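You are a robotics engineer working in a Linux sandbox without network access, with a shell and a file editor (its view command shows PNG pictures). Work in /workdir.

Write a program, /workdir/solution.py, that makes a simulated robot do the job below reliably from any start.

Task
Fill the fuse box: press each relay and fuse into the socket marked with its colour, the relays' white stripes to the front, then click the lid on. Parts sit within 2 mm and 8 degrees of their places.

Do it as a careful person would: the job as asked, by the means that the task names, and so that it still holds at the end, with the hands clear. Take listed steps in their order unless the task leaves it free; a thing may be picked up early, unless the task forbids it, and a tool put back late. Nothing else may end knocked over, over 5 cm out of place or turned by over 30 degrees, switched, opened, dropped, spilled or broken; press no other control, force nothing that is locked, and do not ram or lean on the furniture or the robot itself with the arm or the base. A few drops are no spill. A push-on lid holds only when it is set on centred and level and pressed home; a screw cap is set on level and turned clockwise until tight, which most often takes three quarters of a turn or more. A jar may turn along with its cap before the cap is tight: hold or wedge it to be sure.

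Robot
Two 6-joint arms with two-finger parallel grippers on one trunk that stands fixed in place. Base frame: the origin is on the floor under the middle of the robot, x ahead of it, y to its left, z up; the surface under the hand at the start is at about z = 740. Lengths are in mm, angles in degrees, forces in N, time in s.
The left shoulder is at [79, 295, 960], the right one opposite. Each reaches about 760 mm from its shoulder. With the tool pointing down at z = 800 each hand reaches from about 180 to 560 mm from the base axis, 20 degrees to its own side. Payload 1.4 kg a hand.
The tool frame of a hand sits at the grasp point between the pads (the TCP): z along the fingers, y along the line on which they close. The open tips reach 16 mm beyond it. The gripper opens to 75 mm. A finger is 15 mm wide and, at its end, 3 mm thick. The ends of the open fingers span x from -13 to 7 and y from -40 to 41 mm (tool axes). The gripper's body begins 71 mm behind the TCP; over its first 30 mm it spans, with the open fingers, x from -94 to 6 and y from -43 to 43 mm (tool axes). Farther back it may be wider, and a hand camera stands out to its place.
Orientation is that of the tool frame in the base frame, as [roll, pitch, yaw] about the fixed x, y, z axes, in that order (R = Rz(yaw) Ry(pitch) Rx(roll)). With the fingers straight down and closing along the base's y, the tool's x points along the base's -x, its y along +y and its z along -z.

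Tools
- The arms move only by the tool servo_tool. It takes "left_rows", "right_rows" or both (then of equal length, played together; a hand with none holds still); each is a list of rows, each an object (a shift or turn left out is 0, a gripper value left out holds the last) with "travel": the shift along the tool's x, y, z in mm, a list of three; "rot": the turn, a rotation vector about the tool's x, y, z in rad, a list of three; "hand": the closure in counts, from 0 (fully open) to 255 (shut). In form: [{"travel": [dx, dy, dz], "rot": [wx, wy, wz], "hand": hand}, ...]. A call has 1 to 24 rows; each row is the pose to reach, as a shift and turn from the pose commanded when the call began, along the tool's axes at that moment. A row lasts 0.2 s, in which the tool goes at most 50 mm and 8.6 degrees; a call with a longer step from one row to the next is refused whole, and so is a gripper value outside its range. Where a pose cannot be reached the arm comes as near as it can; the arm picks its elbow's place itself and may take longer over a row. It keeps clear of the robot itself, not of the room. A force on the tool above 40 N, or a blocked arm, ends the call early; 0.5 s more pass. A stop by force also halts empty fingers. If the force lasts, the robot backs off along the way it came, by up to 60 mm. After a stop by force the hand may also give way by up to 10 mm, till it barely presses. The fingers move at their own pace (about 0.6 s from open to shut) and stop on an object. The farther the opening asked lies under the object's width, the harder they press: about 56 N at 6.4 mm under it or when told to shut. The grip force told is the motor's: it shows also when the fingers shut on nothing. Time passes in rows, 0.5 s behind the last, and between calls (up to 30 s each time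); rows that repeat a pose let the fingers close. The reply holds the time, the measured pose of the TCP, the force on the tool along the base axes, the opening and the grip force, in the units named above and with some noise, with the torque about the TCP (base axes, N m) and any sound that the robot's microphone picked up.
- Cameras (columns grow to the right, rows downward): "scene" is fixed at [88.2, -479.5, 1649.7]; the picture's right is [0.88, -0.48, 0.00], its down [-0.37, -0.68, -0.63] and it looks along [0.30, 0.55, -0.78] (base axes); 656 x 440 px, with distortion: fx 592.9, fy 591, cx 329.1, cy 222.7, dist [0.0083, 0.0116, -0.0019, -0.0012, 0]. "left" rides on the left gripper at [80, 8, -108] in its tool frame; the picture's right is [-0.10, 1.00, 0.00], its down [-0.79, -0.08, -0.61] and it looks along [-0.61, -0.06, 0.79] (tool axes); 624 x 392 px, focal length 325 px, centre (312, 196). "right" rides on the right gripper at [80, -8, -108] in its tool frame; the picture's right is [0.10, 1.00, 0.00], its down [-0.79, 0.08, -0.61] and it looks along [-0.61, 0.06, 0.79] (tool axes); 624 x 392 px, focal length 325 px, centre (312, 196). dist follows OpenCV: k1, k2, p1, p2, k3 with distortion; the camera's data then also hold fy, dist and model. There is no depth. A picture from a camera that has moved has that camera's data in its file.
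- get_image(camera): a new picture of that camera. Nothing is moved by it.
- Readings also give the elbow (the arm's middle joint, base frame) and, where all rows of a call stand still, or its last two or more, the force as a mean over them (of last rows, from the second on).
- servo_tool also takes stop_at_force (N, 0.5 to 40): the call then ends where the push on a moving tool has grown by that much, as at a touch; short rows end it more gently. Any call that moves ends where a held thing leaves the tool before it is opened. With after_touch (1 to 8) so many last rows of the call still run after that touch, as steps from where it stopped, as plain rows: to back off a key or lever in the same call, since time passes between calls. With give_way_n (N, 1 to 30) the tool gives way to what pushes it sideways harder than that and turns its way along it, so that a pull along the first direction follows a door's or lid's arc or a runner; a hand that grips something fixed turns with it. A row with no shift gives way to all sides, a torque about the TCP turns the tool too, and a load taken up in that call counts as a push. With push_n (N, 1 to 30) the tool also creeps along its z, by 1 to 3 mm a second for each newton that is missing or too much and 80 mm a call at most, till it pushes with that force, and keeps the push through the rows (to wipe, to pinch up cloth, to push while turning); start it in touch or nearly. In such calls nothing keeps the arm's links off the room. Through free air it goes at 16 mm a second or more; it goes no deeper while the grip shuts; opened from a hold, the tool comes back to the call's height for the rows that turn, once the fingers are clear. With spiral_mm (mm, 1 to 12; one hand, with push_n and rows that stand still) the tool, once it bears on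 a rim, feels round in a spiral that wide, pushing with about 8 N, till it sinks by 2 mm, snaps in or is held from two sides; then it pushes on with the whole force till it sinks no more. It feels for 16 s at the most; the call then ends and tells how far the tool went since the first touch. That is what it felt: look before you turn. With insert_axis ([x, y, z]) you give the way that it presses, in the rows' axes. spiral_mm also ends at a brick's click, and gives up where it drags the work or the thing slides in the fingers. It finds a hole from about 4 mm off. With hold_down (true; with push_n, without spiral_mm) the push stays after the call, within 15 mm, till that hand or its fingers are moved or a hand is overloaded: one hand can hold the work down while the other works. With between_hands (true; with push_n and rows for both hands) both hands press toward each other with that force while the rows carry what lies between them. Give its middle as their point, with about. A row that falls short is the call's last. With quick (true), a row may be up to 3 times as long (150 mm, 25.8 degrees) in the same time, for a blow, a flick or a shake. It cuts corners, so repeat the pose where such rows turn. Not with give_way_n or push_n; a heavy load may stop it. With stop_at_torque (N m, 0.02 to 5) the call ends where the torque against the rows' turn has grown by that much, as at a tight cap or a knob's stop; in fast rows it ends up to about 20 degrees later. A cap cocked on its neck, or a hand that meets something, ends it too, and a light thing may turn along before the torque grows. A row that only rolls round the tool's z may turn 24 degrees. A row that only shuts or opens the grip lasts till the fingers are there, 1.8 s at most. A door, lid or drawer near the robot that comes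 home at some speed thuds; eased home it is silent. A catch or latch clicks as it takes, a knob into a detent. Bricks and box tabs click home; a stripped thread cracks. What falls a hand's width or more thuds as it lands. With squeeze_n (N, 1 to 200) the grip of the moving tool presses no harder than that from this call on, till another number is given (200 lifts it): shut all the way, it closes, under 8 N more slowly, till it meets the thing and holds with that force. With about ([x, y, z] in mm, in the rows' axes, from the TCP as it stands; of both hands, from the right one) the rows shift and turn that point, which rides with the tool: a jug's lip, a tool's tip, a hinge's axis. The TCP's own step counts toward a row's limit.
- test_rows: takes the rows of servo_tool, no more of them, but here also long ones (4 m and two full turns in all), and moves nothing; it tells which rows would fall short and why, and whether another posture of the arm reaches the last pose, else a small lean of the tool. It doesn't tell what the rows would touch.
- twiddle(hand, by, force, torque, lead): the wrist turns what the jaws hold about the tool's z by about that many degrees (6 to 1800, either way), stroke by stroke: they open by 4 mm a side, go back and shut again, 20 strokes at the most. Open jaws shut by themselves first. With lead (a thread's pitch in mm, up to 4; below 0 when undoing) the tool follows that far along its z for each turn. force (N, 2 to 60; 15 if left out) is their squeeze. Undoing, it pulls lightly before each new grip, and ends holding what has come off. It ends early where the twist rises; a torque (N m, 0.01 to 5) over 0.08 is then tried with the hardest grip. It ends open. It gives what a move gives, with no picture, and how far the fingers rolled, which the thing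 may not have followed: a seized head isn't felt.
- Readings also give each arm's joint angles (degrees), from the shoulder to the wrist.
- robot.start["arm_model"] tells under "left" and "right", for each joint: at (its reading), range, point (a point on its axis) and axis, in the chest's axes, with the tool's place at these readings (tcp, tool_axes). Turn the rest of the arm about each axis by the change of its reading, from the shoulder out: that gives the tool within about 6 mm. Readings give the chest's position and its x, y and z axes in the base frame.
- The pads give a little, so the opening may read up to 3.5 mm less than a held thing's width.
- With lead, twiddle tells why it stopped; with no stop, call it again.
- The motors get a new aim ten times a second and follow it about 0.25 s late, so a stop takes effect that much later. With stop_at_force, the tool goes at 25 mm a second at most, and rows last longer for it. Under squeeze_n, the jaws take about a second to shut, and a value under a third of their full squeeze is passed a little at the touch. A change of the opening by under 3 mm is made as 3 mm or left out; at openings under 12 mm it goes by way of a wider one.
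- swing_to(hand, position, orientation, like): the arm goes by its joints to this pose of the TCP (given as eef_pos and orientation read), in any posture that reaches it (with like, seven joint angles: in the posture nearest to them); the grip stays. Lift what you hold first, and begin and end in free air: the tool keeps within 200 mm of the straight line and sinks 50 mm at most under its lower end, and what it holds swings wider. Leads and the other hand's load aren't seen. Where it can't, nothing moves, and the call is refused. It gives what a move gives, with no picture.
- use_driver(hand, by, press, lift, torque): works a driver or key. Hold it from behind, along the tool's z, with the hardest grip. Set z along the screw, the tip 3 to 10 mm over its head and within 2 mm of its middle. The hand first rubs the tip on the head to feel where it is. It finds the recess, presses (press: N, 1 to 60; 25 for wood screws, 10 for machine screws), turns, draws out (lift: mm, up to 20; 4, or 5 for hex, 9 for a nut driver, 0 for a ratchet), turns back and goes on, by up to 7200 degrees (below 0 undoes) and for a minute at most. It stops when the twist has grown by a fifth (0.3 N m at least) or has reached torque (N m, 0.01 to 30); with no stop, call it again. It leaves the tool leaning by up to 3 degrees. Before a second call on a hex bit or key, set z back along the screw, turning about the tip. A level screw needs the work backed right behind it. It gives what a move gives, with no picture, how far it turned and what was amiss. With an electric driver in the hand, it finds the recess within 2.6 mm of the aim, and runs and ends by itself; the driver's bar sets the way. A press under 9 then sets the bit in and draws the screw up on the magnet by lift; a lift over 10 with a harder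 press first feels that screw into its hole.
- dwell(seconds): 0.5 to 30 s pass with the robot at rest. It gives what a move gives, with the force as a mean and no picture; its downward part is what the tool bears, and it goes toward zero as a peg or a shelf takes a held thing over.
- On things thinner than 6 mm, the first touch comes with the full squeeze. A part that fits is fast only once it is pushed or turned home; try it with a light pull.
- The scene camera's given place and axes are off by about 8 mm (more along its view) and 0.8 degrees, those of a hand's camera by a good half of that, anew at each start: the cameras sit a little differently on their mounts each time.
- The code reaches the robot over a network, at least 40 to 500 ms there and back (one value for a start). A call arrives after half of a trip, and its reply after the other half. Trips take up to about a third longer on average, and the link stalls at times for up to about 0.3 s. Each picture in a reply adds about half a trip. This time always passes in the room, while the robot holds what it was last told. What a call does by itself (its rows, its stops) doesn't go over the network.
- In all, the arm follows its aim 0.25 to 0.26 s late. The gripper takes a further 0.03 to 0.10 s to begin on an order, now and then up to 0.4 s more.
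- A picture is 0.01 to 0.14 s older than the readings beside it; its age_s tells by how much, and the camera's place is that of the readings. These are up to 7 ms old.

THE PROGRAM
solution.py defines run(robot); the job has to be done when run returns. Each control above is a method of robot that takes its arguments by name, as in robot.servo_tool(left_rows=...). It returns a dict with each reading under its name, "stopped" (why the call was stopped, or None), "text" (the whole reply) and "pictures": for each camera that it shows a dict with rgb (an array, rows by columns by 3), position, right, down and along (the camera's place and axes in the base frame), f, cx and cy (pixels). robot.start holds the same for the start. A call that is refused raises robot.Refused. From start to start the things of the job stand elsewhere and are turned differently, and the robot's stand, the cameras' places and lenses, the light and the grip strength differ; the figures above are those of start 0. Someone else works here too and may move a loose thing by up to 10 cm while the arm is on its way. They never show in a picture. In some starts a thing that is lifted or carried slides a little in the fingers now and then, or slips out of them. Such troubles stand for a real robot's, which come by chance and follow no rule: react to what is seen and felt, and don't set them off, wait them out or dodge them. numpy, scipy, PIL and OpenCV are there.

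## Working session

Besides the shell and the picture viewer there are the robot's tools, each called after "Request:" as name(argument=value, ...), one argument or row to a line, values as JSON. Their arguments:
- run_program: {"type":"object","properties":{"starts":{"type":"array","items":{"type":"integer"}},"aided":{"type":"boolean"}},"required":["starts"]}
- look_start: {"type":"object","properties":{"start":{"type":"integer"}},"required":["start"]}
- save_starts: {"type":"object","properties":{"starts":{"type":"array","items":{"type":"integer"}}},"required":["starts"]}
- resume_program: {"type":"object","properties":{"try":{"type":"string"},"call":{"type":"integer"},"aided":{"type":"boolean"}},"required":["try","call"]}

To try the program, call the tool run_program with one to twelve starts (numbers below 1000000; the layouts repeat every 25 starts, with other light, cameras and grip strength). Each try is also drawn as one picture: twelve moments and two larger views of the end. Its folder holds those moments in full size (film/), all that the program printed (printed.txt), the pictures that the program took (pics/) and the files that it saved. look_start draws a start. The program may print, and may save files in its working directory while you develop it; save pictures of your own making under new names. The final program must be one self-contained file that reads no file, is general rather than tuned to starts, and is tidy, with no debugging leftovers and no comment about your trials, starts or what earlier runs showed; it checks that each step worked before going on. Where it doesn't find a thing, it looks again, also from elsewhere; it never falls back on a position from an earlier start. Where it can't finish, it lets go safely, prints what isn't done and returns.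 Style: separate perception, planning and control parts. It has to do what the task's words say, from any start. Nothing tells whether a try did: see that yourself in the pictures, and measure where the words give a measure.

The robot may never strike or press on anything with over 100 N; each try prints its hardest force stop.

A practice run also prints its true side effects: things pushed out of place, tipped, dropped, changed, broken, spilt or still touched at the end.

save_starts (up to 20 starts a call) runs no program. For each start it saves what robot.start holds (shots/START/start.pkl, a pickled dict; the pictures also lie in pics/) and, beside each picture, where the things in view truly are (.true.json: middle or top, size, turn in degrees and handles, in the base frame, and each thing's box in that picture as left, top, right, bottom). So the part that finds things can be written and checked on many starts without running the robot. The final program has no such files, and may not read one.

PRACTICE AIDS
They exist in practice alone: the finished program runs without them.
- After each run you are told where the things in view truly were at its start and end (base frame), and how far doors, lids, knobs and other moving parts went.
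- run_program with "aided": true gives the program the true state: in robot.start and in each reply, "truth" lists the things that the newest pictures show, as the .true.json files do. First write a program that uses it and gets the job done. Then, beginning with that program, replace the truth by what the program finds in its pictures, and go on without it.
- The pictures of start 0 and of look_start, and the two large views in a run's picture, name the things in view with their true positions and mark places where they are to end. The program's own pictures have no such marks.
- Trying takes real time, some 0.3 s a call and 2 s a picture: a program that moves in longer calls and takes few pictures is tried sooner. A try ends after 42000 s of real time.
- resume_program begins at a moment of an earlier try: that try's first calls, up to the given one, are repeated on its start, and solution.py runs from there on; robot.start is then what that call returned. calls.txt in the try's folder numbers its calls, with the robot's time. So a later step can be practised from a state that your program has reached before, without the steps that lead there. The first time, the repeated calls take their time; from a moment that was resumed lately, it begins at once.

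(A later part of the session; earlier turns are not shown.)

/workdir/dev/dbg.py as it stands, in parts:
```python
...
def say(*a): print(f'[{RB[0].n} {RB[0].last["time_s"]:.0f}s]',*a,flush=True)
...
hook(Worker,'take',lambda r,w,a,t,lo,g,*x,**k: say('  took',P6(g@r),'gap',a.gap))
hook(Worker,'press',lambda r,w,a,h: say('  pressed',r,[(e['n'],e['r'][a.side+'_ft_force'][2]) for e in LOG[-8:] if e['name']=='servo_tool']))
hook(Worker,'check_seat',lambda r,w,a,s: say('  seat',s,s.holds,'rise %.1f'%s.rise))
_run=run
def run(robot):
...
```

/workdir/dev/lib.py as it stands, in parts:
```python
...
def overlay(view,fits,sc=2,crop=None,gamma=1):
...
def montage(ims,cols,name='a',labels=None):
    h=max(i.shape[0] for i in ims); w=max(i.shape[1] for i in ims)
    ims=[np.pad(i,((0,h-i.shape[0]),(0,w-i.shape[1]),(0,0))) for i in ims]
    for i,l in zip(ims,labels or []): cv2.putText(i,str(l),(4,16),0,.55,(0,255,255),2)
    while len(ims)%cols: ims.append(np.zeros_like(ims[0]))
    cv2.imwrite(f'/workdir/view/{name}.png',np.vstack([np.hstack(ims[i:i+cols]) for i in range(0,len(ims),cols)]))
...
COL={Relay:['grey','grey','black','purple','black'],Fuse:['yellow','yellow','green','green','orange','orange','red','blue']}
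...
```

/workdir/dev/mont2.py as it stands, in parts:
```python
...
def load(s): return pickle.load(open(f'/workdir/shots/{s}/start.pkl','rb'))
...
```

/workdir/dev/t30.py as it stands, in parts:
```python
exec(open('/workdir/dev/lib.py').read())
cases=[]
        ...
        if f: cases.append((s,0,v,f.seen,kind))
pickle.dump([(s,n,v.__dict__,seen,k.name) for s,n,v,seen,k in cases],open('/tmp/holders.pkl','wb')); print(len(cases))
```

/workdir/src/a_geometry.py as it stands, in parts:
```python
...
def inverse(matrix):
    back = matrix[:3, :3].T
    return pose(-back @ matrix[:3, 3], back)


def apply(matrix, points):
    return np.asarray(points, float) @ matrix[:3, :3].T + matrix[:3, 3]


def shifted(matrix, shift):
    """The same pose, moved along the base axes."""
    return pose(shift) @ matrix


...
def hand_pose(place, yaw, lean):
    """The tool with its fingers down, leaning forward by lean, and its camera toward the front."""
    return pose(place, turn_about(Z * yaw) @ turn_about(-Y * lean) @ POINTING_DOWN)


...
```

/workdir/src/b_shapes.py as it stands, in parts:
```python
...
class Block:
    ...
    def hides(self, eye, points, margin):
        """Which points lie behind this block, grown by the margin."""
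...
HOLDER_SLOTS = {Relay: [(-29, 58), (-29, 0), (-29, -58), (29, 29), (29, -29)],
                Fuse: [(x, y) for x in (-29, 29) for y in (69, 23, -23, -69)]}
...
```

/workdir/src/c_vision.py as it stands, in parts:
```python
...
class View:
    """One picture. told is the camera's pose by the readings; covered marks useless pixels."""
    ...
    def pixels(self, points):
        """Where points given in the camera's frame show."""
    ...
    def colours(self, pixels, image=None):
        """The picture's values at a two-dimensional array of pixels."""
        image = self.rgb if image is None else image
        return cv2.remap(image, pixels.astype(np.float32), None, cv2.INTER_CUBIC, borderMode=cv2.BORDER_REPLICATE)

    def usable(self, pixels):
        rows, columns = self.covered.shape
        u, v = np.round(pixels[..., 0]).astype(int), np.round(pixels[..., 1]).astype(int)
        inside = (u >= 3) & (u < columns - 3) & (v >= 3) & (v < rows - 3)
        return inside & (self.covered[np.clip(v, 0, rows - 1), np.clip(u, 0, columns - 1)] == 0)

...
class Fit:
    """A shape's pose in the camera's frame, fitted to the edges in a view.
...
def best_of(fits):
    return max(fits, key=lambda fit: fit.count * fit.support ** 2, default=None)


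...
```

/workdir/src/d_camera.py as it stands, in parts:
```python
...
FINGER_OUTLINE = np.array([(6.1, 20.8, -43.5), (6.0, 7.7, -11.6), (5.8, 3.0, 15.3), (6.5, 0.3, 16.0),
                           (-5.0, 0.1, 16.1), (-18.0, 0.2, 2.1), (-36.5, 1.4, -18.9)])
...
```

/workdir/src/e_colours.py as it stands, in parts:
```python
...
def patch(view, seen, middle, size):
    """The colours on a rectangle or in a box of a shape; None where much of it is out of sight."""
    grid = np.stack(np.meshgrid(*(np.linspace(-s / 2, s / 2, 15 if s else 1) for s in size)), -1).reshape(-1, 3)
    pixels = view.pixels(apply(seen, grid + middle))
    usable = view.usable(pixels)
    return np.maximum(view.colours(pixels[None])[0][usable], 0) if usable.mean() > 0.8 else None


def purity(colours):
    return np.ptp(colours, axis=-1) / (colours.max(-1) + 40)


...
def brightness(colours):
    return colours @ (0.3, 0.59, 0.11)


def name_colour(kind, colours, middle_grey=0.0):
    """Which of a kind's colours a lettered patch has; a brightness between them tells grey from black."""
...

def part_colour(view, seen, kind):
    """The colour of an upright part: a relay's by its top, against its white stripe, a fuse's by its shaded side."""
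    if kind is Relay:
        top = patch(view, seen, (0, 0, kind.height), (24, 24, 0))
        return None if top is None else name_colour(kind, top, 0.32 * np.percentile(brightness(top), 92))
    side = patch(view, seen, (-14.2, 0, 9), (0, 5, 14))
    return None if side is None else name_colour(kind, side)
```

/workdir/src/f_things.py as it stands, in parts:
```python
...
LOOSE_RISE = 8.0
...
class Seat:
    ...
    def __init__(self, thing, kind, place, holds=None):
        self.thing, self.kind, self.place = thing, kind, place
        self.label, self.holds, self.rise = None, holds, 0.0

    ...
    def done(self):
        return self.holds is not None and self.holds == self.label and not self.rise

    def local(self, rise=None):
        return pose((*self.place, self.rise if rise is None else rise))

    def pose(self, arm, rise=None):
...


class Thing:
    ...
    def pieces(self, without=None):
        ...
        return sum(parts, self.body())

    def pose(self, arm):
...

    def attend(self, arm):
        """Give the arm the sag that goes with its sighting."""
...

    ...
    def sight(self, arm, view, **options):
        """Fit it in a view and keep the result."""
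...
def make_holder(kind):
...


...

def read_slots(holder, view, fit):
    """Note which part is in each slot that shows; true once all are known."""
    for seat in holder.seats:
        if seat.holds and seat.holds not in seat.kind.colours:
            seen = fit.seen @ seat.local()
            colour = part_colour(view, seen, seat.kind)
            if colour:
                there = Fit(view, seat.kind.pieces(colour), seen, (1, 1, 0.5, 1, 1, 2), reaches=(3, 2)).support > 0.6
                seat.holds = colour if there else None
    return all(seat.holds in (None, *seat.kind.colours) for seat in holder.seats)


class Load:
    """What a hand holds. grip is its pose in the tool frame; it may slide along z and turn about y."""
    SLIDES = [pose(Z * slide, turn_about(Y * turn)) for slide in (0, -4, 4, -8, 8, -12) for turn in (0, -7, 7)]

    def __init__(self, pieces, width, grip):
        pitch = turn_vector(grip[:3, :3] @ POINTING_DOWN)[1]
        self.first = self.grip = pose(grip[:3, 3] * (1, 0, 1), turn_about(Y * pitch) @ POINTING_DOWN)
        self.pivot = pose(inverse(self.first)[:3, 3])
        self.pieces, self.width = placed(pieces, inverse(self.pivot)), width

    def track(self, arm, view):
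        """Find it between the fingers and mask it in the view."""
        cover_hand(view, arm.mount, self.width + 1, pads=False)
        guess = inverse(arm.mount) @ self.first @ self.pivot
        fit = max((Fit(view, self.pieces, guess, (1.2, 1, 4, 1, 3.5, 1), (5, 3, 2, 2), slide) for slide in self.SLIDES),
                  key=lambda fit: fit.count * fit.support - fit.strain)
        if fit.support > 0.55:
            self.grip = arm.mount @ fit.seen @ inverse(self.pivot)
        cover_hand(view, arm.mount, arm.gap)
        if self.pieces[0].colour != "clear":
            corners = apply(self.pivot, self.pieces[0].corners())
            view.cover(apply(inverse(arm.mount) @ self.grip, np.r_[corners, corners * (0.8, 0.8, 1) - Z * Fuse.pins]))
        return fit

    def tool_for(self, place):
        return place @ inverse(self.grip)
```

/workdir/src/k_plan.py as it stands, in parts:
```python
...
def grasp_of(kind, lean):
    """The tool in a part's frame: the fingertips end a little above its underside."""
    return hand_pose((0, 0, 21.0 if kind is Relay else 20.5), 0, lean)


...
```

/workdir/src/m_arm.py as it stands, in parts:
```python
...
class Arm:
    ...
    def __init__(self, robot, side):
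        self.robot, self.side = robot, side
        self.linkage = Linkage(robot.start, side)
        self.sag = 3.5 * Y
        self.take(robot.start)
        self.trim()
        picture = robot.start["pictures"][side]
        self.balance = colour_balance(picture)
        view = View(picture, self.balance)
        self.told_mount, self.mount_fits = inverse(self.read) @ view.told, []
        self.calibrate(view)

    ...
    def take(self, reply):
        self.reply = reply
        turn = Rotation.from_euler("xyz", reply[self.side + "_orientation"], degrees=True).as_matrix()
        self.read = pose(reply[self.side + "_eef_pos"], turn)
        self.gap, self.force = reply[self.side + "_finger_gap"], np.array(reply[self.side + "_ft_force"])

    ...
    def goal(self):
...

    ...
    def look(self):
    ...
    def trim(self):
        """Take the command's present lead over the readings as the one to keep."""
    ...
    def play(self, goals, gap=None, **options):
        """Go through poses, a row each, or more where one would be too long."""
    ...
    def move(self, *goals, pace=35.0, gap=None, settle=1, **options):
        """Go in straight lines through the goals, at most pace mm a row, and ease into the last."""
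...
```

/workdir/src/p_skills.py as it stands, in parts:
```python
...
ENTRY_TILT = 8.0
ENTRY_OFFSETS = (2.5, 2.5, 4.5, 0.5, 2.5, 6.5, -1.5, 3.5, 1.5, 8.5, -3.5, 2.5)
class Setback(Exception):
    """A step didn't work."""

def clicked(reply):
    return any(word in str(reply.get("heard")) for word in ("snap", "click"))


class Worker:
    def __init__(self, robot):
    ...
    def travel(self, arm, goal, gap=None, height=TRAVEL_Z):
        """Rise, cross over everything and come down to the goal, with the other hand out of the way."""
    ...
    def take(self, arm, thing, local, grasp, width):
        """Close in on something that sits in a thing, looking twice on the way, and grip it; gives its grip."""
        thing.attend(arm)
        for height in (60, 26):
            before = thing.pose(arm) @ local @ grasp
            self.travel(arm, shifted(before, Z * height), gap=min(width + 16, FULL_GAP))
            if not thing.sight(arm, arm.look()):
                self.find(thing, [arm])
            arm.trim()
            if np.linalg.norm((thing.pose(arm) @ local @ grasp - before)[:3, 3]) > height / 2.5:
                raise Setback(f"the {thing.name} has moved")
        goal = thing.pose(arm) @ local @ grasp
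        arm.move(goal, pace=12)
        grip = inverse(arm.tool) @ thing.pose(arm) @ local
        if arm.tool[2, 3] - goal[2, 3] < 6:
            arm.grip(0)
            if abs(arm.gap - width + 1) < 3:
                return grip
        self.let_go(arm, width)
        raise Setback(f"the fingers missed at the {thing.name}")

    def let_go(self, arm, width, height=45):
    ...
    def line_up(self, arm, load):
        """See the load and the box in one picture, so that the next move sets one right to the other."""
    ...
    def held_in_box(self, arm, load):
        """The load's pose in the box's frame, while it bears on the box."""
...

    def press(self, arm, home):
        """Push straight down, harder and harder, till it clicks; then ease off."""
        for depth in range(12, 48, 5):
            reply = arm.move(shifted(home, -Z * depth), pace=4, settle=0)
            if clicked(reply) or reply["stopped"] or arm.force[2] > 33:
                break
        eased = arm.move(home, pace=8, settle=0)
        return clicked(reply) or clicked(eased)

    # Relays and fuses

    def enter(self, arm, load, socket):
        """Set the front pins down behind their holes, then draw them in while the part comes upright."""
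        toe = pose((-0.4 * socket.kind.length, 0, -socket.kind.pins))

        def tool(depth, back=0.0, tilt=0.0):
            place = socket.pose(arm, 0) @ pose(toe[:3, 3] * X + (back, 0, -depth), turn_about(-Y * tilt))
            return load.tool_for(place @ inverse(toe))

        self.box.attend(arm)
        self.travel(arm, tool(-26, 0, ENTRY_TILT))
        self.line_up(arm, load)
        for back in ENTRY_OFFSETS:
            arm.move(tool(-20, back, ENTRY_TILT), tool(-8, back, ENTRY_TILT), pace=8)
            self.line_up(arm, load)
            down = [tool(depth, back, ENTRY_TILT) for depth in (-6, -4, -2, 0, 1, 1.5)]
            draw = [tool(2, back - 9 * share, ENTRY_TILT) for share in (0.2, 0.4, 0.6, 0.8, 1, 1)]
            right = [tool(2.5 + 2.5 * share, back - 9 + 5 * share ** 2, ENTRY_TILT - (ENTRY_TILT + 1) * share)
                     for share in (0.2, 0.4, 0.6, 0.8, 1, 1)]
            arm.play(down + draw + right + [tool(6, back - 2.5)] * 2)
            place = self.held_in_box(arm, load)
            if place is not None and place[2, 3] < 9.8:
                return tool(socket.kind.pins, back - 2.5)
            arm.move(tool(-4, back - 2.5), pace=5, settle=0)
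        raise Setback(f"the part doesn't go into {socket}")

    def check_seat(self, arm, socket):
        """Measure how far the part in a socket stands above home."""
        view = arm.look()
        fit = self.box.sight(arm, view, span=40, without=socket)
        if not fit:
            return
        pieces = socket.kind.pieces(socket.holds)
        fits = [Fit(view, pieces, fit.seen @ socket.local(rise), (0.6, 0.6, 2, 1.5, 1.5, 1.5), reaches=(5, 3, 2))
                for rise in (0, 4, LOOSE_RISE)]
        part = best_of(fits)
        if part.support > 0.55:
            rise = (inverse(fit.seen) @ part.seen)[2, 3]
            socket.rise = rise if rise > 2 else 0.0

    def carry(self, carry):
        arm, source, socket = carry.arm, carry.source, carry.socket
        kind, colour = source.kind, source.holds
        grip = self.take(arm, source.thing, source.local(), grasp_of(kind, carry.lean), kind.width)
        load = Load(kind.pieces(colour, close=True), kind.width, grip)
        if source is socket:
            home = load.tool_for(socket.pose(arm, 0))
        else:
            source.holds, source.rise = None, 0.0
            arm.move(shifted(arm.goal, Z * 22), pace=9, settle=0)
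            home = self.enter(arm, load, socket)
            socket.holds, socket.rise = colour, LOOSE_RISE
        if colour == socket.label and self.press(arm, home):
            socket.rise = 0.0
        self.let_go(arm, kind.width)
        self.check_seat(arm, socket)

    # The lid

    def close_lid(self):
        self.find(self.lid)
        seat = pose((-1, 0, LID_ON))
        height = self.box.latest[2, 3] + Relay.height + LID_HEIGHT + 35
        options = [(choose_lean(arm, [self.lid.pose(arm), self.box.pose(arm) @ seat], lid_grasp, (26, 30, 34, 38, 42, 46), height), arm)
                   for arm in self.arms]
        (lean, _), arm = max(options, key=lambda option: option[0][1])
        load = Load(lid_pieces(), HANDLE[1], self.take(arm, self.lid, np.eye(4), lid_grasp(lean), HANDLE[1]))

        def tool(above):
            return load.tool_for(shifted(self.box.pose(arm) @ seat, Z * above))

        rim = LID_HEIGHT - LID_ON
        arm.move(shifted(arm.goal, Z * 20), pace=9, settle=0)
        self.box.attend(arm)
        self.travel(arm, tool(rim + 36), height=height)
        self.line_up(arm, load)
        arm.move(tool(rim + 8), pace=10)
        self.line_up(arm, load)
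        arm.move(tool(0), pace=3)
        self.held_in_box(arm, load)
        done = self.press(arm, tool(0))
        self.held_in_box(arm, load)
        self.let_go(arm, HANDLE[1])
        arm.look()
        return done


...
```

```bash
cd /workdir && cat > dev/t32.py <<'EOF'
exec(open('/workdir/dev/lib.py').read())
from collections import defaultdict
D=defaultdict(list); ims=[];lab=[]
for s,n,d,hs,k in pickle.load(open('/tmp/holders.pkl','rb')):
    if k!='relay': continue
    v=View.__new__(View); v.__dict__=d; kind=Relay
    if (s,n) in ((21,0),(16,0),(27,0),(70,0),(2,0),(22,0),(19,0),(20,0)):
        c=v.pixels(hs[:3,3]).astype(int); ims.append(overlay(v,[],2,(max(c[0]-130,0),max(c[1]-90,0),c[0]+130,c[1]+90))[::-1,::-1].copy()); lab.append((s,n))
    for (x,y),c in zip(HOLDER_SLOTS[kind],COL[kind]):
        seen=hs@pose((x,y,0))
        top=patch(v,seen,(0,0,26),(24,24,0)); fr=patch(v,seen,(-14,0,13),(0,20,18))
        if top is None or fr is None: continue
        b=brightness(top)
        D[c,'top'].append((np.percentile(b,20),s,n)); D[c,'front'].append((np.median(brightness(fr)),s,n)); D[c,'both'].append((np.sqrt(np.median(brightness(fr))*np.percentile(b,20)),s,n))
for k in sorted(D):
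    a=sorted(D[k]); print(k,len(a),[(round(float(x)),s,n) for x,s,n in a[:5]+a[-5:]])
montage(ims,4,labels=lab)
EOF
python dev/t32.py
```

```text
('black', 'both') 74 [(19, 17, 0), (22, 20, 0), (23, 36, 0), (26, 25, 0), (29, 24, 0), (66, 19, 0), (67, 6, 11), (67, 1, 9), (80, 22, 0), (92, 21, 0)]
('black', 'front') 74 [(15, 17, 0), (20, 25, 0), (22, 0, 0), (22, 24, 0), (23, 20, 0), (62, 3, 14), (75, 2, 13), (76, 21, 0), (80, 1, 9), (89, 22, 0)]
('black', 'top') 74 [(21, 20, 0), (22, 36, 0), (24, 17, 0), (30, 20, 0), (32, 17, 0), (76, 6, 11), (77, 6, 9), (83, 16, 0), (103, 19, 0), (113, 21, 0)]
('grey', 'both') 82 [(64, 7, 16), (70, 6, 19), (80, 7, 0), (82, 16, 0), (84, 7, 0), (147, 54, 0), (171, 21, 0), (175, 22, 0), (180, 22, 0), (183, 21, 0)]
('grey', 'front') 82 [(63, 16, 0), (66, 7, 0), (66, 7, 0), (70, 17, 0), (73, 16, 0), (145, 1, 9), (156, 21, 0), (167, 22, 0), (170, 21, 0), (172, 22, 0)]
('grey', 'top') 82 [(51, 7, 16), (57, 6, 19), (89, 70, 0), (96, 7, 0), (97, 45, 0), (176, 6, 11), (183, 22, 0), (188, 22, 0), (189, 21, 0), (198, 21, 0)]
('purple', 'both') 38 [(47, 7, 0), (50, 17, 0), (53, 13, 0), (57, 25, 0), (57, 70, 0), (93, 29, 0), (95, 6, 9), (95, 2, 13), (98, 19, 0), (109, 22, 0)]
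('purple', 'front') 38 [(31, 7, 0), (36, 17, 0), (38, 13, 0), (43, 25, 0), (45, 11, 0), (73, 54, 0), (75, 1, 9), (80, 5, 9), (81, 2, 13), (88, 22, 0)]
('purple', 'top') 38 [(67, 70, 0), (68, 17, 0), (72, 7, 0), (72, 20, 0), (73, 36, 0), (124, 6, 11), (126, 6, 17), (131, 6, 9), (136, 22, 0), (146, 19, 0)]
```

View /workdir/view/a.png

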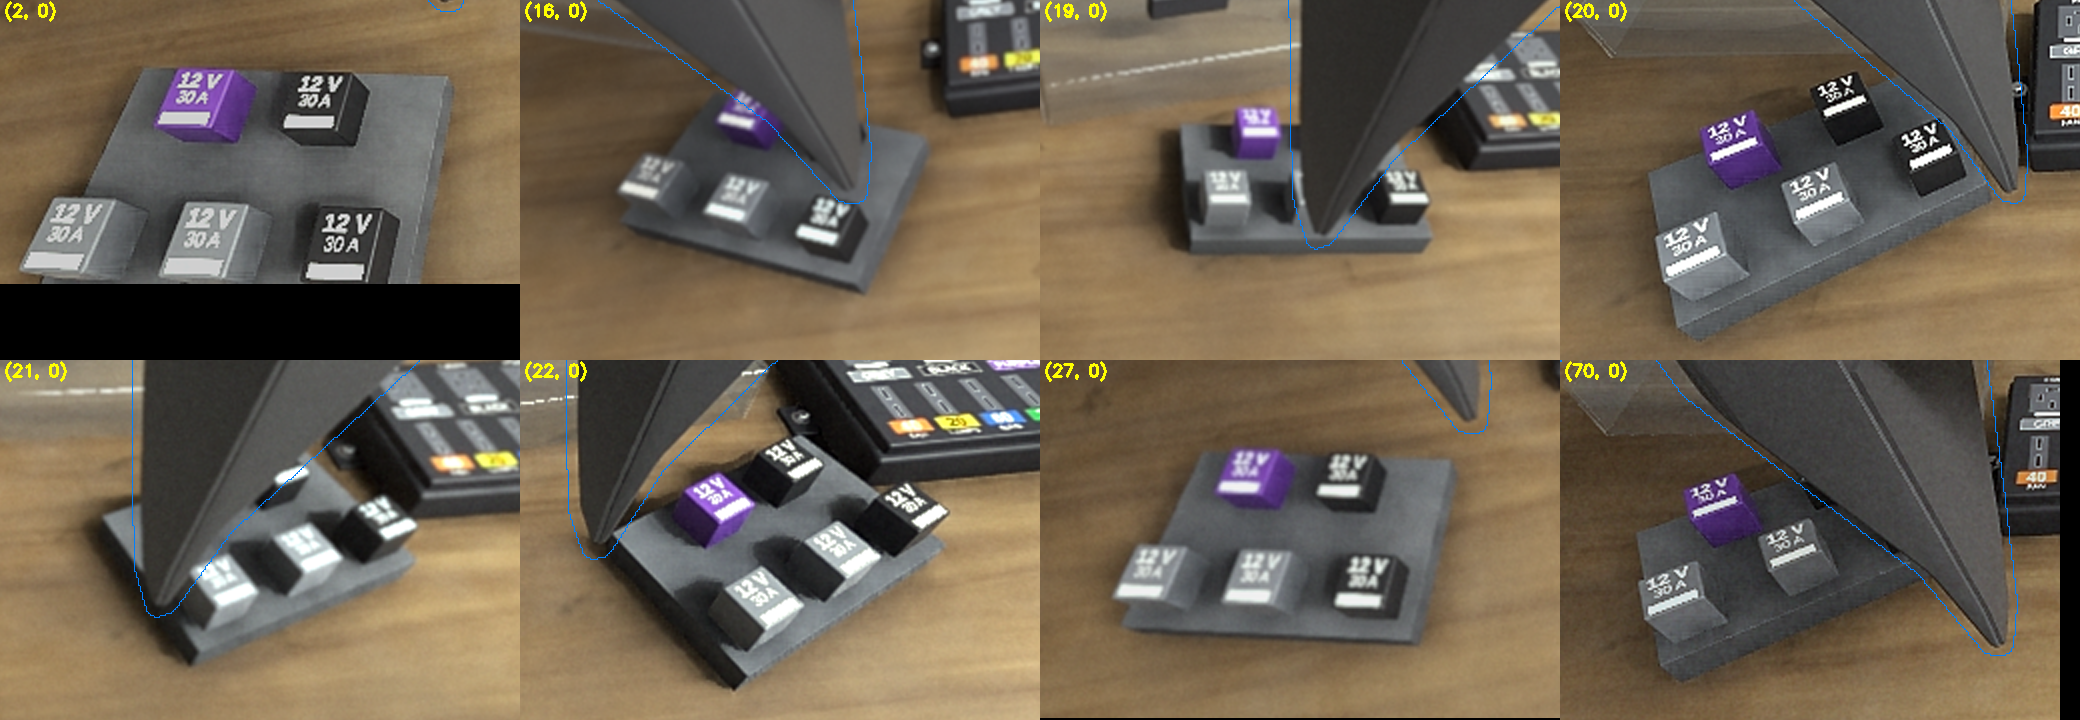

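```bash
cd /workdir && cat > dev/t33.py <<'EOF'
exec(open('/workdir/dev/lib.py').read())
from collections import defaultdict
D=defaultdict(list)
for s,n,d,hs,k in pickle.load(open('/tmp/holders.pkl','rb')):
    if k!='relay': continue
    v=View.__new__(View); v.__dict__=d; kind=Relay
    g=np.stack(np.meshgrid(np.linspace(-48,48,17),np.linspace(-76,76,25),[0.]),-1).reshape(-1,3); eye=inverse(hs)[:3,3]
    for p in make_holder(Relay).pieces()[1:]:
        if isinstance(p,Block): g=g[~p.hides(eye,g,1.0)]
    px=v.pixels(apply(hs,g)); px=px[v.usable(px)]; ref=np.percentile(brightness(v.colours(px[None])[0]),65)
    for (x,y),c in zip(HOLDER_SLOTS[kind],COL[kind]):
        seen=hs@pose((x,y,0))
        top=patch(v,seen,(0,0,26),(24,24,0)); blank=patch(v,seen,(-4.2,0,26),(2,22,0))
        if top is None: continue
        b=brightness(top)
        for q in (5,10,20): D[c,q].append((np.percentile(b,q)/ref,s,n))
        if blank is not None: D[c,99].append((np.median(brightness(blank))/ref,s,n))
for k in sorted(D):
    if k[0]=='purple': continue
    a=sorted(D[k]); print(k,len(a),[(round(float(x),2),s,n) for x,s,n in (a[-8:] if k[0]=='black' else a[:8])],np.median([x[0] for x in a]))
EOF
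python dev/t33.py
```

```text
('black', 5) 75 [(0.58, 1, 15), (0.59, 6, 11), (0.6, 7, 16), (0.6, 6, 9), (0.6, 6, 19), (0.61, 7, 16), (0.61, 1, 15), (0.64, 6, 19)] 0.4419073682257133
('black', 10) 75 [(0.62, 7, 16), (0.63, 16, 0), (0.63, 6, 19), (0.64, 21, 0), (0.64, 1, 15), (0.65, 19, 0), (0.66, 7, 16), (0.67, 6, 19)] 0.4764173322969437
('black', 20) 75 [(0.7, 1, 15), (0.71, 6, 19), (0.71, 7, 16), (0.72, 27, 0), (0.81, 14, 0), (0.87, 21, 0), (0.88, 16, 0), (0.94, 19, 0)] 0.5282723742700842
('black', 99) 75 [(0.71, 12, 0), (0.75, 6, 19), (0.78, 12, 0), (0.79, 21, 0), (0.8, 16, 0), (0.9, 1, 15), (0.97, 19, 0), (1.01, 14, 0)] 0.5551453653727386
('grey', 5) 86 [(0.45, 6, 19), (0.49, 7, 16), (1.02, 16, 0), (1.1, 14, 0), (1.1, 20, 0), (1.13, 70, 0), (1.15, 1, 15), (1.17, 15, 0)] 1.3993650568109963
('grey', 10) 86 [(0.47, 6, 19), (0.5, 7, 16), (1.05, 16, 0), (1.13, 14, 0), (1.2, 15, 0), (1.23, 15, 0), (1.24, 20, 0), (1.24, 1, 15)] 1.4312281439198962
('grey', 20) 86 [(0.53, 6, 19), (0.53, 7, 16), (1.13, 16, 0), (1.17, 14, 0), (1.24, 15, 0), (1.27, 15, 0), (1.29, 1, 15), (1.3, 2, 0)] 1.4712574443405146
('grey', 99) 86 [(0.97, 7, 16), (1.08, 16, 0), (1.14, 6, 19), (1.2, 14, 0), (1.25, 15, 0), (1.27, 15, 0), (1.34, 1, 15), (1.34, 2, 0)] 1.4931416522055758
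```

```bash
cd /workdir && python - <<'EOF'
p='src/e_colours.py'; s=open(p).read()
a=s.index('def part_colour')
s=s[:a]+'''def part_colour(view, seen, kind, holder_grey):
    """The colour of an upright part: a relay's by its top, a fuse's by its shaded front.

    Gives None where the place doesn't show, and an empty name where no part stands there.
    """
    face = patch(view, seen, *(((0, 0, kind.height), (24, 24, 0)) if kind is Relay else ((-14.2, 0, 9), (0, 5, 14))))
    if face is None:
        return None
    colour = name_colour(kind, face, 0.85 * holder_grey)
    outline = Fit(view, kind.pieces(colour), seen, (1, 1, 0.5, 1, 1, 2), reaches=(3, 2)).support
    there = outline > 0.58 if kind is Relay else outline > 0.3 and np.median(purity(face)) > 0.2
    return colour if there else ""


def top_brightness(view, seen, pieces):
    """How bright the top of a shape's first block is, where the others don't hide it."""
    grid = np.stack(np.meshgrid(*(np.linspace(-half + 4, half - 4, 21) for half in pieces[0].half[:2]), 0), -1).reshape(-1, 3)
    for piece in pieces[1:]:
        if isinstance(piece, Block):
            grid = grid[~piece.hides(inverse(seen)[:3, 3], grid, 1.0)]
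    pixels = view.pixels(apply(seen, grid))
    values = brightness(view.colours(pixels[None])[0])[view.usable(pixels)]
    return np.percentile(values, 65) if len(values) > 30 else None


'''
open(p,'w').write(s)

p='src/f_things.py'; s=open(p).read()
a=s.index('def read_slots'); b=s.index('class Load')
s=s[:a]+'''def read_slots(holder, view, fit):
    """Note which part is in each slot that shows; true once all are known."""
    grey = top_brightness(view, fit.seen, holder.pieces())
    for seat in holder.seats:
        if grey and seat.holds and seat.holds not in seat.kind.colours:
            colour = part_colour(view, fit.seen @ seat.local(), seat.kind, grey)
            if colour is not None:
                seat.holds = colour or None
    return all(seat.holds in (None, *seat.kind.colours) for seat in holder.seats)


'''+s[b:]
open(p,'w').write(s)

p='src/m_arm.py'; s=open(p).read()
s=s.replace('''        self.sag = 3.5 * Y
''','''        self.sag, self.clicked = 2.0 * Y, False
''')
s=s.replace('''        self.reply = reply
''','''        self.reply = reply
        self.clicked |= any(word in str(reply.get("heard")) for word in ("snap", "click"))
''')
open(p,'w').write(s)

p='src/k_plan.py'; s=open(p).read()
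s=s.replace("21.0 if kind is Relay else 20.5","22.5 if kind is Relay else 21.5")
open(p,'w').write(s)

p='src/p_skills.py'; s=open(p).read()
s=s.replace('''def clicked(reply):
    return any(word in str(reply.get("heard")) for word in ("snap", "click"))


''','')
s=s.replace('''        grip = inverse(arm.tool) @ thing.pose(arm) @ local
        if arm.tool[2, 3] - goal[2, 3] < 6:
            arm.grip(0)
            if abs(arm.gap - width + 1) < 3:
                return grip
''','''        if arm.tool[2, 3] - goal[2, 3] < 6:
            arm.grip(0)
            if abs(arm.gap - width + 1) < 3:
                return inverse(arm.tool) @ thing.pose(arm) @ local
''')
a=s.index('    def press('); b=s.index('    # Relays and fuses')
s=s[:a]+'''    def press(self, arm, travel):
        """Push straight down, harder and harder, on something that is travel short of home, till it clicks."""
        home = shifted(arm.goal, Z * (arm.tool[2, 3] - arm.goal[2, 3] - travel))
        for depth in range(12, 48, 5):
            if arm.clicked:
                break
            if arm.move(shifted(home, -Z * depth), pace=4, settle=0)["stopped"] or arm.force[2] > 33:
                break
        arm.move(home, pace=8, settle=0)
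        return arm.clicked

'''+s[b:]
a=s.index('        self.box.attend(arm)\n        self.travel(arm, tool(-26'); b=s.index('    def check_seat')
s=s[:a]+'''        self.box.attend(arm)
        self.travel(arm, tool(-26, 16, ENTRY_TILT))
        self.line_up(arm, load)
        for back in ENTRY_OFFSETS:
            arm.move(tool(-20, back + 13, ENTRY_TILT), tool(-8, back + 5, ENTRY_TILT), pace=8)
            self.line_up(arm, load)
            arm.clicked = False
            glide = [(-6, 3.7), (-4, 2.5), (-2, 1.2), (0, 0), (1, -0.7), (1.5, -1.5), (2, -2.5), (2, -3.5), (2, -4.5), (2, -5.5), (2, -6), (2, -6)]
            right = [tool(2.5 + 2.5 * share, back - 6 + 3 * share ** 2, ENTRY_TILT - (ENTRY_TILT + 1) * share)
                     for share in (0.2, 0.4, 0.6, 0.8, 1, 1)]
            arm.play([tool(depth, back + x, ENTRY_TILT) for depth, x in glide] + right + [tool(6, back - 2.5)] * 2)
            place = self.held_in_box(arm, load)
            if place is not None and place[2, 3] < 9.8:
                return place[2, 3]
            arm.move(tool(-4, back - 2.5), pace=5, settle=0)
        raise Setback(f"the part doesn't go into {socket}")

'''+s[b:]
a=s.index('    def check_seat'); b=s.index('    # The lid')
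s=s[:a]+'''    def check_seat(self, arm, socket):
        """Measure how far the part in a socket stands above home; it is fast if it clicked and is down."""
        view = arm.look()
        fit = self.box.sight(arm, view, span=40, without=socket)
        if not fit:
            return
        pieces = socket.kind.pieces(socket.holds)
        part = best_of(Fit(view, pieces, fit.seen @ socket.local(rise), (0.6, 0.6, 2, 1.5, 1.5, 1.5), reaches=(5, 3, 2))
                       for rise in (0, 4, LOOSE_RISE))
        if part.support > 0.55:
            rise = (inverse(fit.seen) @ part.seen)[2, 3]
            socket.fast &= rise < 4
            socket.rise = 0.0 if socket.fast else max(rise, 0)

    def push_home(self, arm, socket, lean):
        """Press on a part's top with the shut fingers."""
        grasp = hand_pose((0, 0, 0), 0, lean)
        touch = shifted(grasp, Z * socket.kind.height - apply(grasp, FINGER_OUTLINE[3]) * (1, 0, 1))
        self.box.attend(arm)
        for height in (40, 12):
            self.travel(arm, shifted(socket.pose(arm) @ touch, Z * height), gap=0)
            self.box.sight(arm, arm.look(), span=40)
            arm.trim()
        arm.move(socket.pose(arm) @ touch, pace=5)
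        arm.clicked = False
        socket.fast = self.press(arm, socket.rise)
        arm.move(shifted(arm.goal, Z * 20), shifted(arm.goal, Z * 30), pace=14, gap=socket.kind.width + 15)
        self.check_seat(arm, socket)

    def carry(self, carry):
        arm, source, socket = carry.arm, carry.source, carry.socket
        kind, colour = source.kind, source.holds
        grip = self.take(arm, source.thing, source.local(), grasp_of(kind, carry.lean), kind.width)
        load = Load(kind.pieces(colour, close=True), kind.width, grip)
        source.holds, source.rise = None, 0.0
        arm.move(shifted(arm.goal, Z * 22), pace=9, settle=0)
        socket.rise = self.enter(arm, load, socket)
        socket.holds = colour
        clearance = apply(inverse(load.grip), FINGER_OUTLINE[3])[2]
        socket.fast = colour == socket.label and clearance > 1 and self.press(arm, socket.rise)
        self.let_go(arm, kind.width)
        self.check_seat(arm, socket)
        if colour == socket.label and not socket.fast:
            self.push_home(arm, socket, carry.lean)

'''+s[b:]
s=s.replace("        done = self.press(arm, tool(0))\n","        arm.clicked = False\n        done = self.press(arm, 1.5)\n")
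open(p,'w').write(s)

p='src/f_things.py'; s=open(p).read()
s=s.replace("self.label, self.holds, self.rise = None, holds, 0.0","self.label, self.holds, self.rise, self.fast = None, holds, 0.0, False")
s=s.replace("return self.holds is not None and self.holds == self.label and not self.rise","return self.fast and self.holds == self.label")
open(p,'w').write(s)
p='dev/dbg.py'; s=open(p).read()
s=s.replace("s.holds,'rise %.1f'%s.rise))","s.holds,'rise %.1f'%s.rise))\nhook(Worker,'push_home',before=lambda w,a,s,l: say('PUSH HOME',s))")
s=s.replace("lambda r,w,a,h: say('  pressed',r,","lambda r,w,a,h: say('  pressed',r,")
open(p,'w').write(s)
EOF
cat > dev/z_push.py <<'EOF'

_press=Worker.press; _n=[0]
def _p(w,a,t):
    _n[0]+=1
    if a.gap>3 and a.gap<50 and _n[0] in (2,8,12): say('SKIP press'); return False
    return _press(w,a,t)
Worker.press=_p
EOF
dev/mk.sh dev/dbg.py dev/z_push.py
```

```text
(no output)
```

Request:
run_program(
  starts=[8,9,10,11,12,13,14,15,16,17,18,19],
  aided=true,
)

```text
start 8: the program ran to its end; ended at 881 s after 484 calls; force stops 3, the hardest at 42 N; side effects: fuse6 is still touched; picture: runs/017_start8/film.png
truly, at the start (base frame, mm): grey relay middle [356.0, 262.0, 767.0], turned -80.0 degrees; black relay middle [365.0, 205.0, 767.0], turned -80.0 degrees; purple relay middle [408.0, 300.0, 767.0], turned -80.0 degrees; black relay middle [418.0, 243.0, 767.0], turned -80.0 degrees; grey relay middle [346.0, 319.0, 767.0], turned -80.0 degrees; orange fuse middle [480.0, -227.0, 765.0], turned -86.0 degrees; yellow fuse middle [422.0, -232.0, 765.0], turned -86.0 degrees; blue fuse middle [490.0, -365.0, 765.0], turned -86.0 degrees; green fuse middle [429.0, -324.0, 765.0], turned -86.0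 degrees; red fuse middle [487.0, -319.0, 765.0], turned -86.0 degrees; yellow fuse middle [425.0, -278.0, 765.0], turned -86.0 degrees; orange fuse middle [483.0, -273.0, 765.0], turned -86.0 degrees; green fuse middle [432.0, -369.0, 765.0], turned -86.0 degrees; fuse box lid middle [578.0, 323.0, 773.0], turned -84.0 degrees; relay holder middle [384.0, 267.0, 750.0], turned -80.0 degrees; fuse holder middle [456.0, -298.0, 750.0], turned -86.0 degrees
truly, at the end (base frame, mm): grey relay middle [430.0, 424.0, 754.0], turned 176.0 degrees; black relay middle [552.0, -80.0, 784.0], turned -90.0 degrees; purple relay middle [553.0, -34.0, 795.0], turned -89.0 degrees; black relay middle [474.0, -28.0, 829.0], turned -79.0 degrees; grey relay middle [552.0, 20.0, 784.0], turned -91.0 degrees; orange fuse middle [493.0, 57.0, 780.0], turned -160.0 degrees; yellow fuse middle [422.0, -232.0, 765.0], turned -86.0 degrees; green fuse middle [429.0, -324.0, 765.0], turned -86.0 degrees; red fuse middle [487.0, -319.0, 765.0], turned -86.0 degrees; yellow fuse middle [425.0, -278.0, 765.0], turned -86.0 degrees; orange fuse middle [321.0, -363.0, 915.0], turned -93.0 degrees; green fuse middle [432.0, -369.0, 765.0], turned -86.0 degrees; fuse box lid middle [520.0, -29.0, 805.0], turned -90.0 degrees; relay holder middle [384.0, 267.0, 750.0], turned -80.0 degrees; fuse holder middle [456.0, -298.0, 750.0], turned -86.0 degrees
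ld [ 0.74 -0.22 -0.73  0.23 -0.07  0.12] sup 0.92 44
[440 805s]   see fuse box right [513.06 -16.33 783.56  -0.     0.     1.23] sup 0.87 703 sag [1.95 0.66]
[442 810s]   held [ 0.83 -0.12 -0.71  0.21 -0.26 -0.  ] sup 1.00 49
[442 810s]   inbox [-16.43 109.15  11.97   0.08  -0.97  -0.37] F [-1.9 -2.   3.5] lead [-0.98 -0.4  -4.63]
[445 815s]   held [ 1.11 -0.26  0.28  0.39 -3.17 -0.29] sup 0.90 44
[445 815s]   see fuse box right [513.13 -16.46 784.01   0.    -0.     1.27] sup 0.85 687 sag [1.9  0.66]
[447 820s]   held [ 0.9  -0.17  0.16  0.39 -2.62 -0.21] sup 0.90 45
[447 820s]   inbox [-28.06 109.69  13.17   0.53  -0.15  -0.19] F [3.9 4.9 3.7] lead [-2.22 -1.21 -5.55]
[450 824s]   held [ 0.69 -0.18 -0.63  0.19 -0.18 -0.05] sup 0.96 47
[450 824s]   see fuse box right [513.63 -16.31 783.62   0.    -0.     1.38] sup 0.87 704 sag [1.96 0.71]
[452 830s]   held [ 0.6  -0.15 -0.65  0.17 -0.02 -0.03] sup 0.92 45
[452 830s]   inbox [-21.36 109.53  11.92  -0.02  -0.46  -0.19] F [3.4 4.1 3.2] lead [-1.76 -1.57 -4.93]
the part doesn't go into fuse socket 1 (orange)
[456 838s]   see lid left [559.53 329.25 789.51   0.    -0.     7.43] sup 0.85 199 sag [0.72 6.19]
[457 841s] REPLY ['heard: thud']
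[458 841s]   see lid left [560.37 326.04 790.42  -0.     0.     7.68] sup 0.84 212 sag [0.76 6.34]
[460 843s]   see lid left [560.47 325.41 790.62  -0.     0.     7.7 ] sup 0.74 184 sag [0.87 6.2 ]
[462 847s]   took [-0.42 -0.19  0.81 -0.02  0.33 -0.21] gap 67.6
[466 854s]   held [-0.48 -0.47  0.34  0.32  0.54  0.2 ] sup 0.64 137
[466 854s]   see fuse box left [501.43 -31.56 788.66   0.    -0.     2.77] sup 0.86 747 sag [0.3  7.31]
[468 856s]   held [-0.41 -0.41  0.3   0.35  0.57  0.14] sup 0.60 128
[468 856s]   see fuse box left [500.83 -31.99 789.39   0.    -0.     2.71] sup 0.86 929 sag [0.28 7.45]
[470 859s]   held [ 0.13 -0.58  0.09  0.3  -0.13  0.09] sup 0.64 137
[470 859s]   inbox [-0.22  0.24 39.75 -0.1  -0.77 -0.07] F [ 2.1 -0.6  2. ] lead [ 0.33  0.31 -2.75]
[477 870s] REPLY ['stopped in row 4 (left hand): the force on the tool passed its limit at 42 N (the readings are from after the stop); the commanded pose is now the measured one']
[478 871s]   pressed False [(471, 13.0), (472, 17.1), (473, 22.9), (474, 27.1), (475, 29.2), (476, 32.7), (477, 14.8), (478, 10.4)]
[479 871s]   held [-0.36  0.8   0.25  0.01  1.25 -0.3 ] sup 0.59 127
[479 871s]   inbox [-0.01  0.9  39.94  0.29 -0.41 -0.5 ] F [-9.3  4.6 10.4] lead [-0.47 -0.69  1.68]
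[484 880s] END cpu 86 pictures 182

start 9: the program ran to its end; ended at 854 s after 403 calls; force stops 0; side effects: relay3 is still touched; picture: runs/017_start9/film.png
truly, at the start (base frame, mm): grey relay middle [330.0, 175.0, 767.0], turned -69.0 degrees; black relay middle [351.0, 121.0, 767.0], turned -69.0 degrees; purple relay middle [374.0, 223.0, 767.0], turned -69.0 degrees; black relay middle [395.0, 168.0, 767.0], turned -69.0 degrees; grey relay middle [309.0, 229.0, 767.0], turned -69.0 degrees; orange fuse middle [609.0, -209.0, 765.0], turned -81.0 degrees; yellow fuse middle [552.0, -219.0, 765.0], turned -81.0 degrees; blue fuse middle [632.0, -346.0, 765.0], turned -81.0 degrees; green fuse middle [567.0, -310.0, 765.0], turned -81.0 degrees; red fuse middle [624.0, -300.0, 765.0], turned -81.0 degrees; yellow fuse middle [559.0, -264.0, 765.0], turned -81.0 degrees; orange fuse middle [617.0, -255.0, 765.0], turned -81.0 degrees; green fuse middle [574.0, -355.0, 765.0], turned -81.0 degrees; fuse box lid middle [578.0, 358.0, 773.0], turned -64.0 degrees; relay holder middle [357.0, 185.0, 750.0], turned -69.0 degrees; scrap tray middle [405.0, -770.0, 754.0], turned -90.0 degrees
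truly, at the end (base frame, mm): grey relay middle [690.0, -61.0, 754.0], turned 166.0 degrees; black relay middle [552.0, -30.0, 790.0], turned -90.0 degrees; purple relay middle [330.0, -14.0, 754.0], turned -148.0 degrees; black relay middle [327.0, -354.0, 929.0], turned -89.0 degrees; grey relay middle [552.0, -80.0, 783.0], turned -90.0 degrees; orange fuse middle [588.0, -208.0, 765.0], turned -77.0 degrees; yellow fuse middle [532.0, -225.0, 765.0], turned -74.0 degrees; blue fuse middle [626.0, -340.0, 765.0], turned -74.0 degrees; green fuse middle [558.0, -313.0, 765.0], turned -74.0 degrees; red fuse middle [613.0, -297.0, 765.0], turned -74.0 degrees; yellow fuse middle [545.0, -269.0, 765.0], turned -74.0 degrees; orange fuse middle [600.0, -253.0, 765.0], turned -74.0 degrees; green fuse middle [571.0, -357.0, 765.0], turned -74.0 degrees; fuse box lid middle [520.0, 20.0, 801.0], turned -90.0 degrees; relay holder middle [357.0, 185.0, 750.0], turned -69.0 degrees; fuse holder middle [579.0, -283.0, 750.0], turned -74.0 degrees
16  0.17  0.33  0.22  0.73 -0.17] sup 0.93 105
[357 768s]   inbox [39.64 -2.87 11.03 -0.44 -0.56 -0.25] F [ 6.5 -4.8  2. ] lead [-2.61  0.38 -4.25]
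[360 772s]   held [-0.22  0.28  0.63  0.32 -0.06 -0.14] sup 0.80 90
[360 772s]   see fuse box left [513.37  20.12 784.74   0.    -0.    -0.9 ] sup 0.94 871 sag [1.51 3.05]
[362 778s]   held [-0.17  0.13  0.38  0.18  0.71 -0.12] sup 0.93 106
[362 778s]   inbox [28.31 -1.92 11.04 -0.01 -0.53  0.03] F [ 6.2 -4.1  3.2] lead [-3.08  0.06 -4.07]
[365 782s]   held [-0.39  0.3   0.58  0.3   0.37 -0.14] sup 0.82 92
[365 782s]   see fuse box left [513.23  20.1  784.73   0.    -0.    -0.9 ] sup 0.93 834 sag [1.52 3.09]
[367 788s]   held [-0.21  0.12  0.41  0.17  0.83 -0.26] sup 0.93 105
[367 788s]   inbox [34.15 -2.87 11.02 -0.24 -0.47 -0.44] F [ 6.  -3.5  2.5] lead [-3.08  0.77 -4.12]
the part doesn't go into relay socket 3 (purple)
[368 790s] CARRY right orange from fuse holder (29, 69) to fuse socket 6 (yellow) lean 28 room 41
[371 798s]   see fuse holder right [ 590.61 -287.5   760.65    0.      0.      9.45] sup 0.96 221 sag [-1.91  0.96]
[373 801s]   see fuse holder right [ 590.66 -287.34  759.61    0.      0.      9.65] sup 0.88 244 sag [-1.92  0.79]
the fingers missed at the fuse holder
[378 810s]   see lid left [568.14 362.29 786.33   0.    -0.    24.59] sup 0.82 174 sag [0.95 3.06]
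[379 813s] REPLY ['heard: thud']
[380 813s]   see lid left [569.26 366.09 787.28  -0.     0.    24.86] sup 0.96 245 sag [0.88 2.79]
[382 815s]   see lid left [570.08 366.03 787.13   0.    -0.    24.95] sup 0.96 236 sag [0.79 2.62]
[384 819s]   took [ 0.15  0.    1.17  0.23 -0.09 -0.2 ] gap 67.5
[388 828s]   held [-0.15  0.07  0.55  0.53  0.63  0.1 ] sup 0.86 190
[388 828s]   see fuse box left [515.6   22.47 783.62  -0.     0.    -0.59] sup 0.90 646 sag [1.77 2.85]
[390 831s]   held [-0.76  0.57  0.97  0.05 -0.12 -0.5 ] sup 0.71 153
[390 831s]   see fuse box left [515.03  22.55 783.75   0.    -0.    -0.57] sup 0.95 1005 sag [1.71 3.  ]
[392 834s]   held [ 0.09  1.07  0.44  0.34  0.39 -0.14] sup 0.76 164
[392 834s]   inbox [-0.46 -0.09 39.23 -0.    0.45 -0.09] F [-7.3  4.   0.5] lead [ 0.13  0.33 -3.04]
[396 842s] REPLY ['heard: snap']
[397 844s]   pressed True [(391, 0.5), (393, 13.9), (394, 17.2), (395, 21.7), (396, 27.7), (397, -5.8)]
[398 844s]   held [-0.44  0.75  0.76  0.36  0.74 -0.01] sup 0.66 144
[398 844s]   inbox [-1.63  0.35 36.2   0.05  0.99  0.06] F [-9.7  7.2 -5.8] lead [0.83 0.03 0.94]
[403 854s] END cpu 91 pictures 151

start 10: the program ran to its end; ended at 134 s after 85 calls; force stops 0; side effects: none; picture: runs/017_start10/film.png
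truly, at the start (base frame, mm): grey relay middle [319.0, 270.0, 767.0], turned -61.0 degrees; black relay middle [348.0, 219.0, 767.0], turned -61.0 degrees; purple relay middle [356.0, 324.0, 767.0], turned -61.0 degrees; black relay middle [384.0, 273.0, 767.0], turned -61.0 degrees; grey relay middle [291.0, 321.0, 767.0], turned -61.0 degrees; orange fuse middle [369.0, -134.0, 765.0], turned -85.0 degrees; yellow fuse middle [311.0, -139.0, 765.0], turned -85.0 degrees; blue fuse middle [381.0, -272.0, 765.0], turned -85.0 degrees; green fuse middle [319.0, -231.0, 765.0], turned -85.0 degrees; red fuse middle [377.0, -226.0, 765.0], turned -85.0 degrees; yellow fuse middle [315.0, -185.0, 765.0], turned -85.0 degrees; orange fuse middle [373.0, -180.0, 765.0], turned -85.0 degrees; green fuse middle [323.0, -277.0, 765.0], turned -85.0 degrees; fuse box lid middle [630.0, 350.0, 773.0], turned -75.0 degrees; fuse holder middle [346.0, -205.0, 750.0], turned -85.0 degrees; relay holder middle [345.0, 284.0, 750.0], turned -61.0 degrees
truly, at the end (base frame, mm): orange fuse middle [369.0, -134.0, 765.0], turned -85.0 degrees; yellow fuse middle [311.0, -139.0, 765.0], turned -85.0 degrees; blue fuse middle [381.0, -272.0, 765.0], turned -85.0 degrees; green fuse middle [319.0, -231.0, 765.0], turned -85.0 degrees; red fuse middle [377.0, -226.0, 765.0], turned -85.0 degrees; yellow fuse middle [315.0, -185.0, 765.0], turned -85.0 degrees; orange fuse middle [373.0, -180.0, 765.0], turned -85.0 degrees; green fuse middle [323.0, -277.0, 765.0], turned -85.0 degrees; fuse box lid middle [520.0, 20.0, 801.0], turned -90.0 degrees; fuse holder middle [346.0, -205.0, 750.0], turned -85.0 degrees
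38.23 274.13 761.66   0.     0.    25.98] sup 0.96 649 sag [-2.43  1.45]
[43 69s] REPLY ["left hand out of reach, approached as far as the arm can: row 3 (row 3: the arm would meet the robot's body; short by 4.0 mm and 0.0 degrees)"]
the fingers missed at the relay holder
[45 72s] CARRY left grey from relay holder (-29, 58) to relay socket 3 (purple) lean 24 room 18
[47 74s]   see relay holder left [337.98 274.31 762.21  -0.    -0.    26.05] sup 0.97 640 sag [-2.43  1.53]
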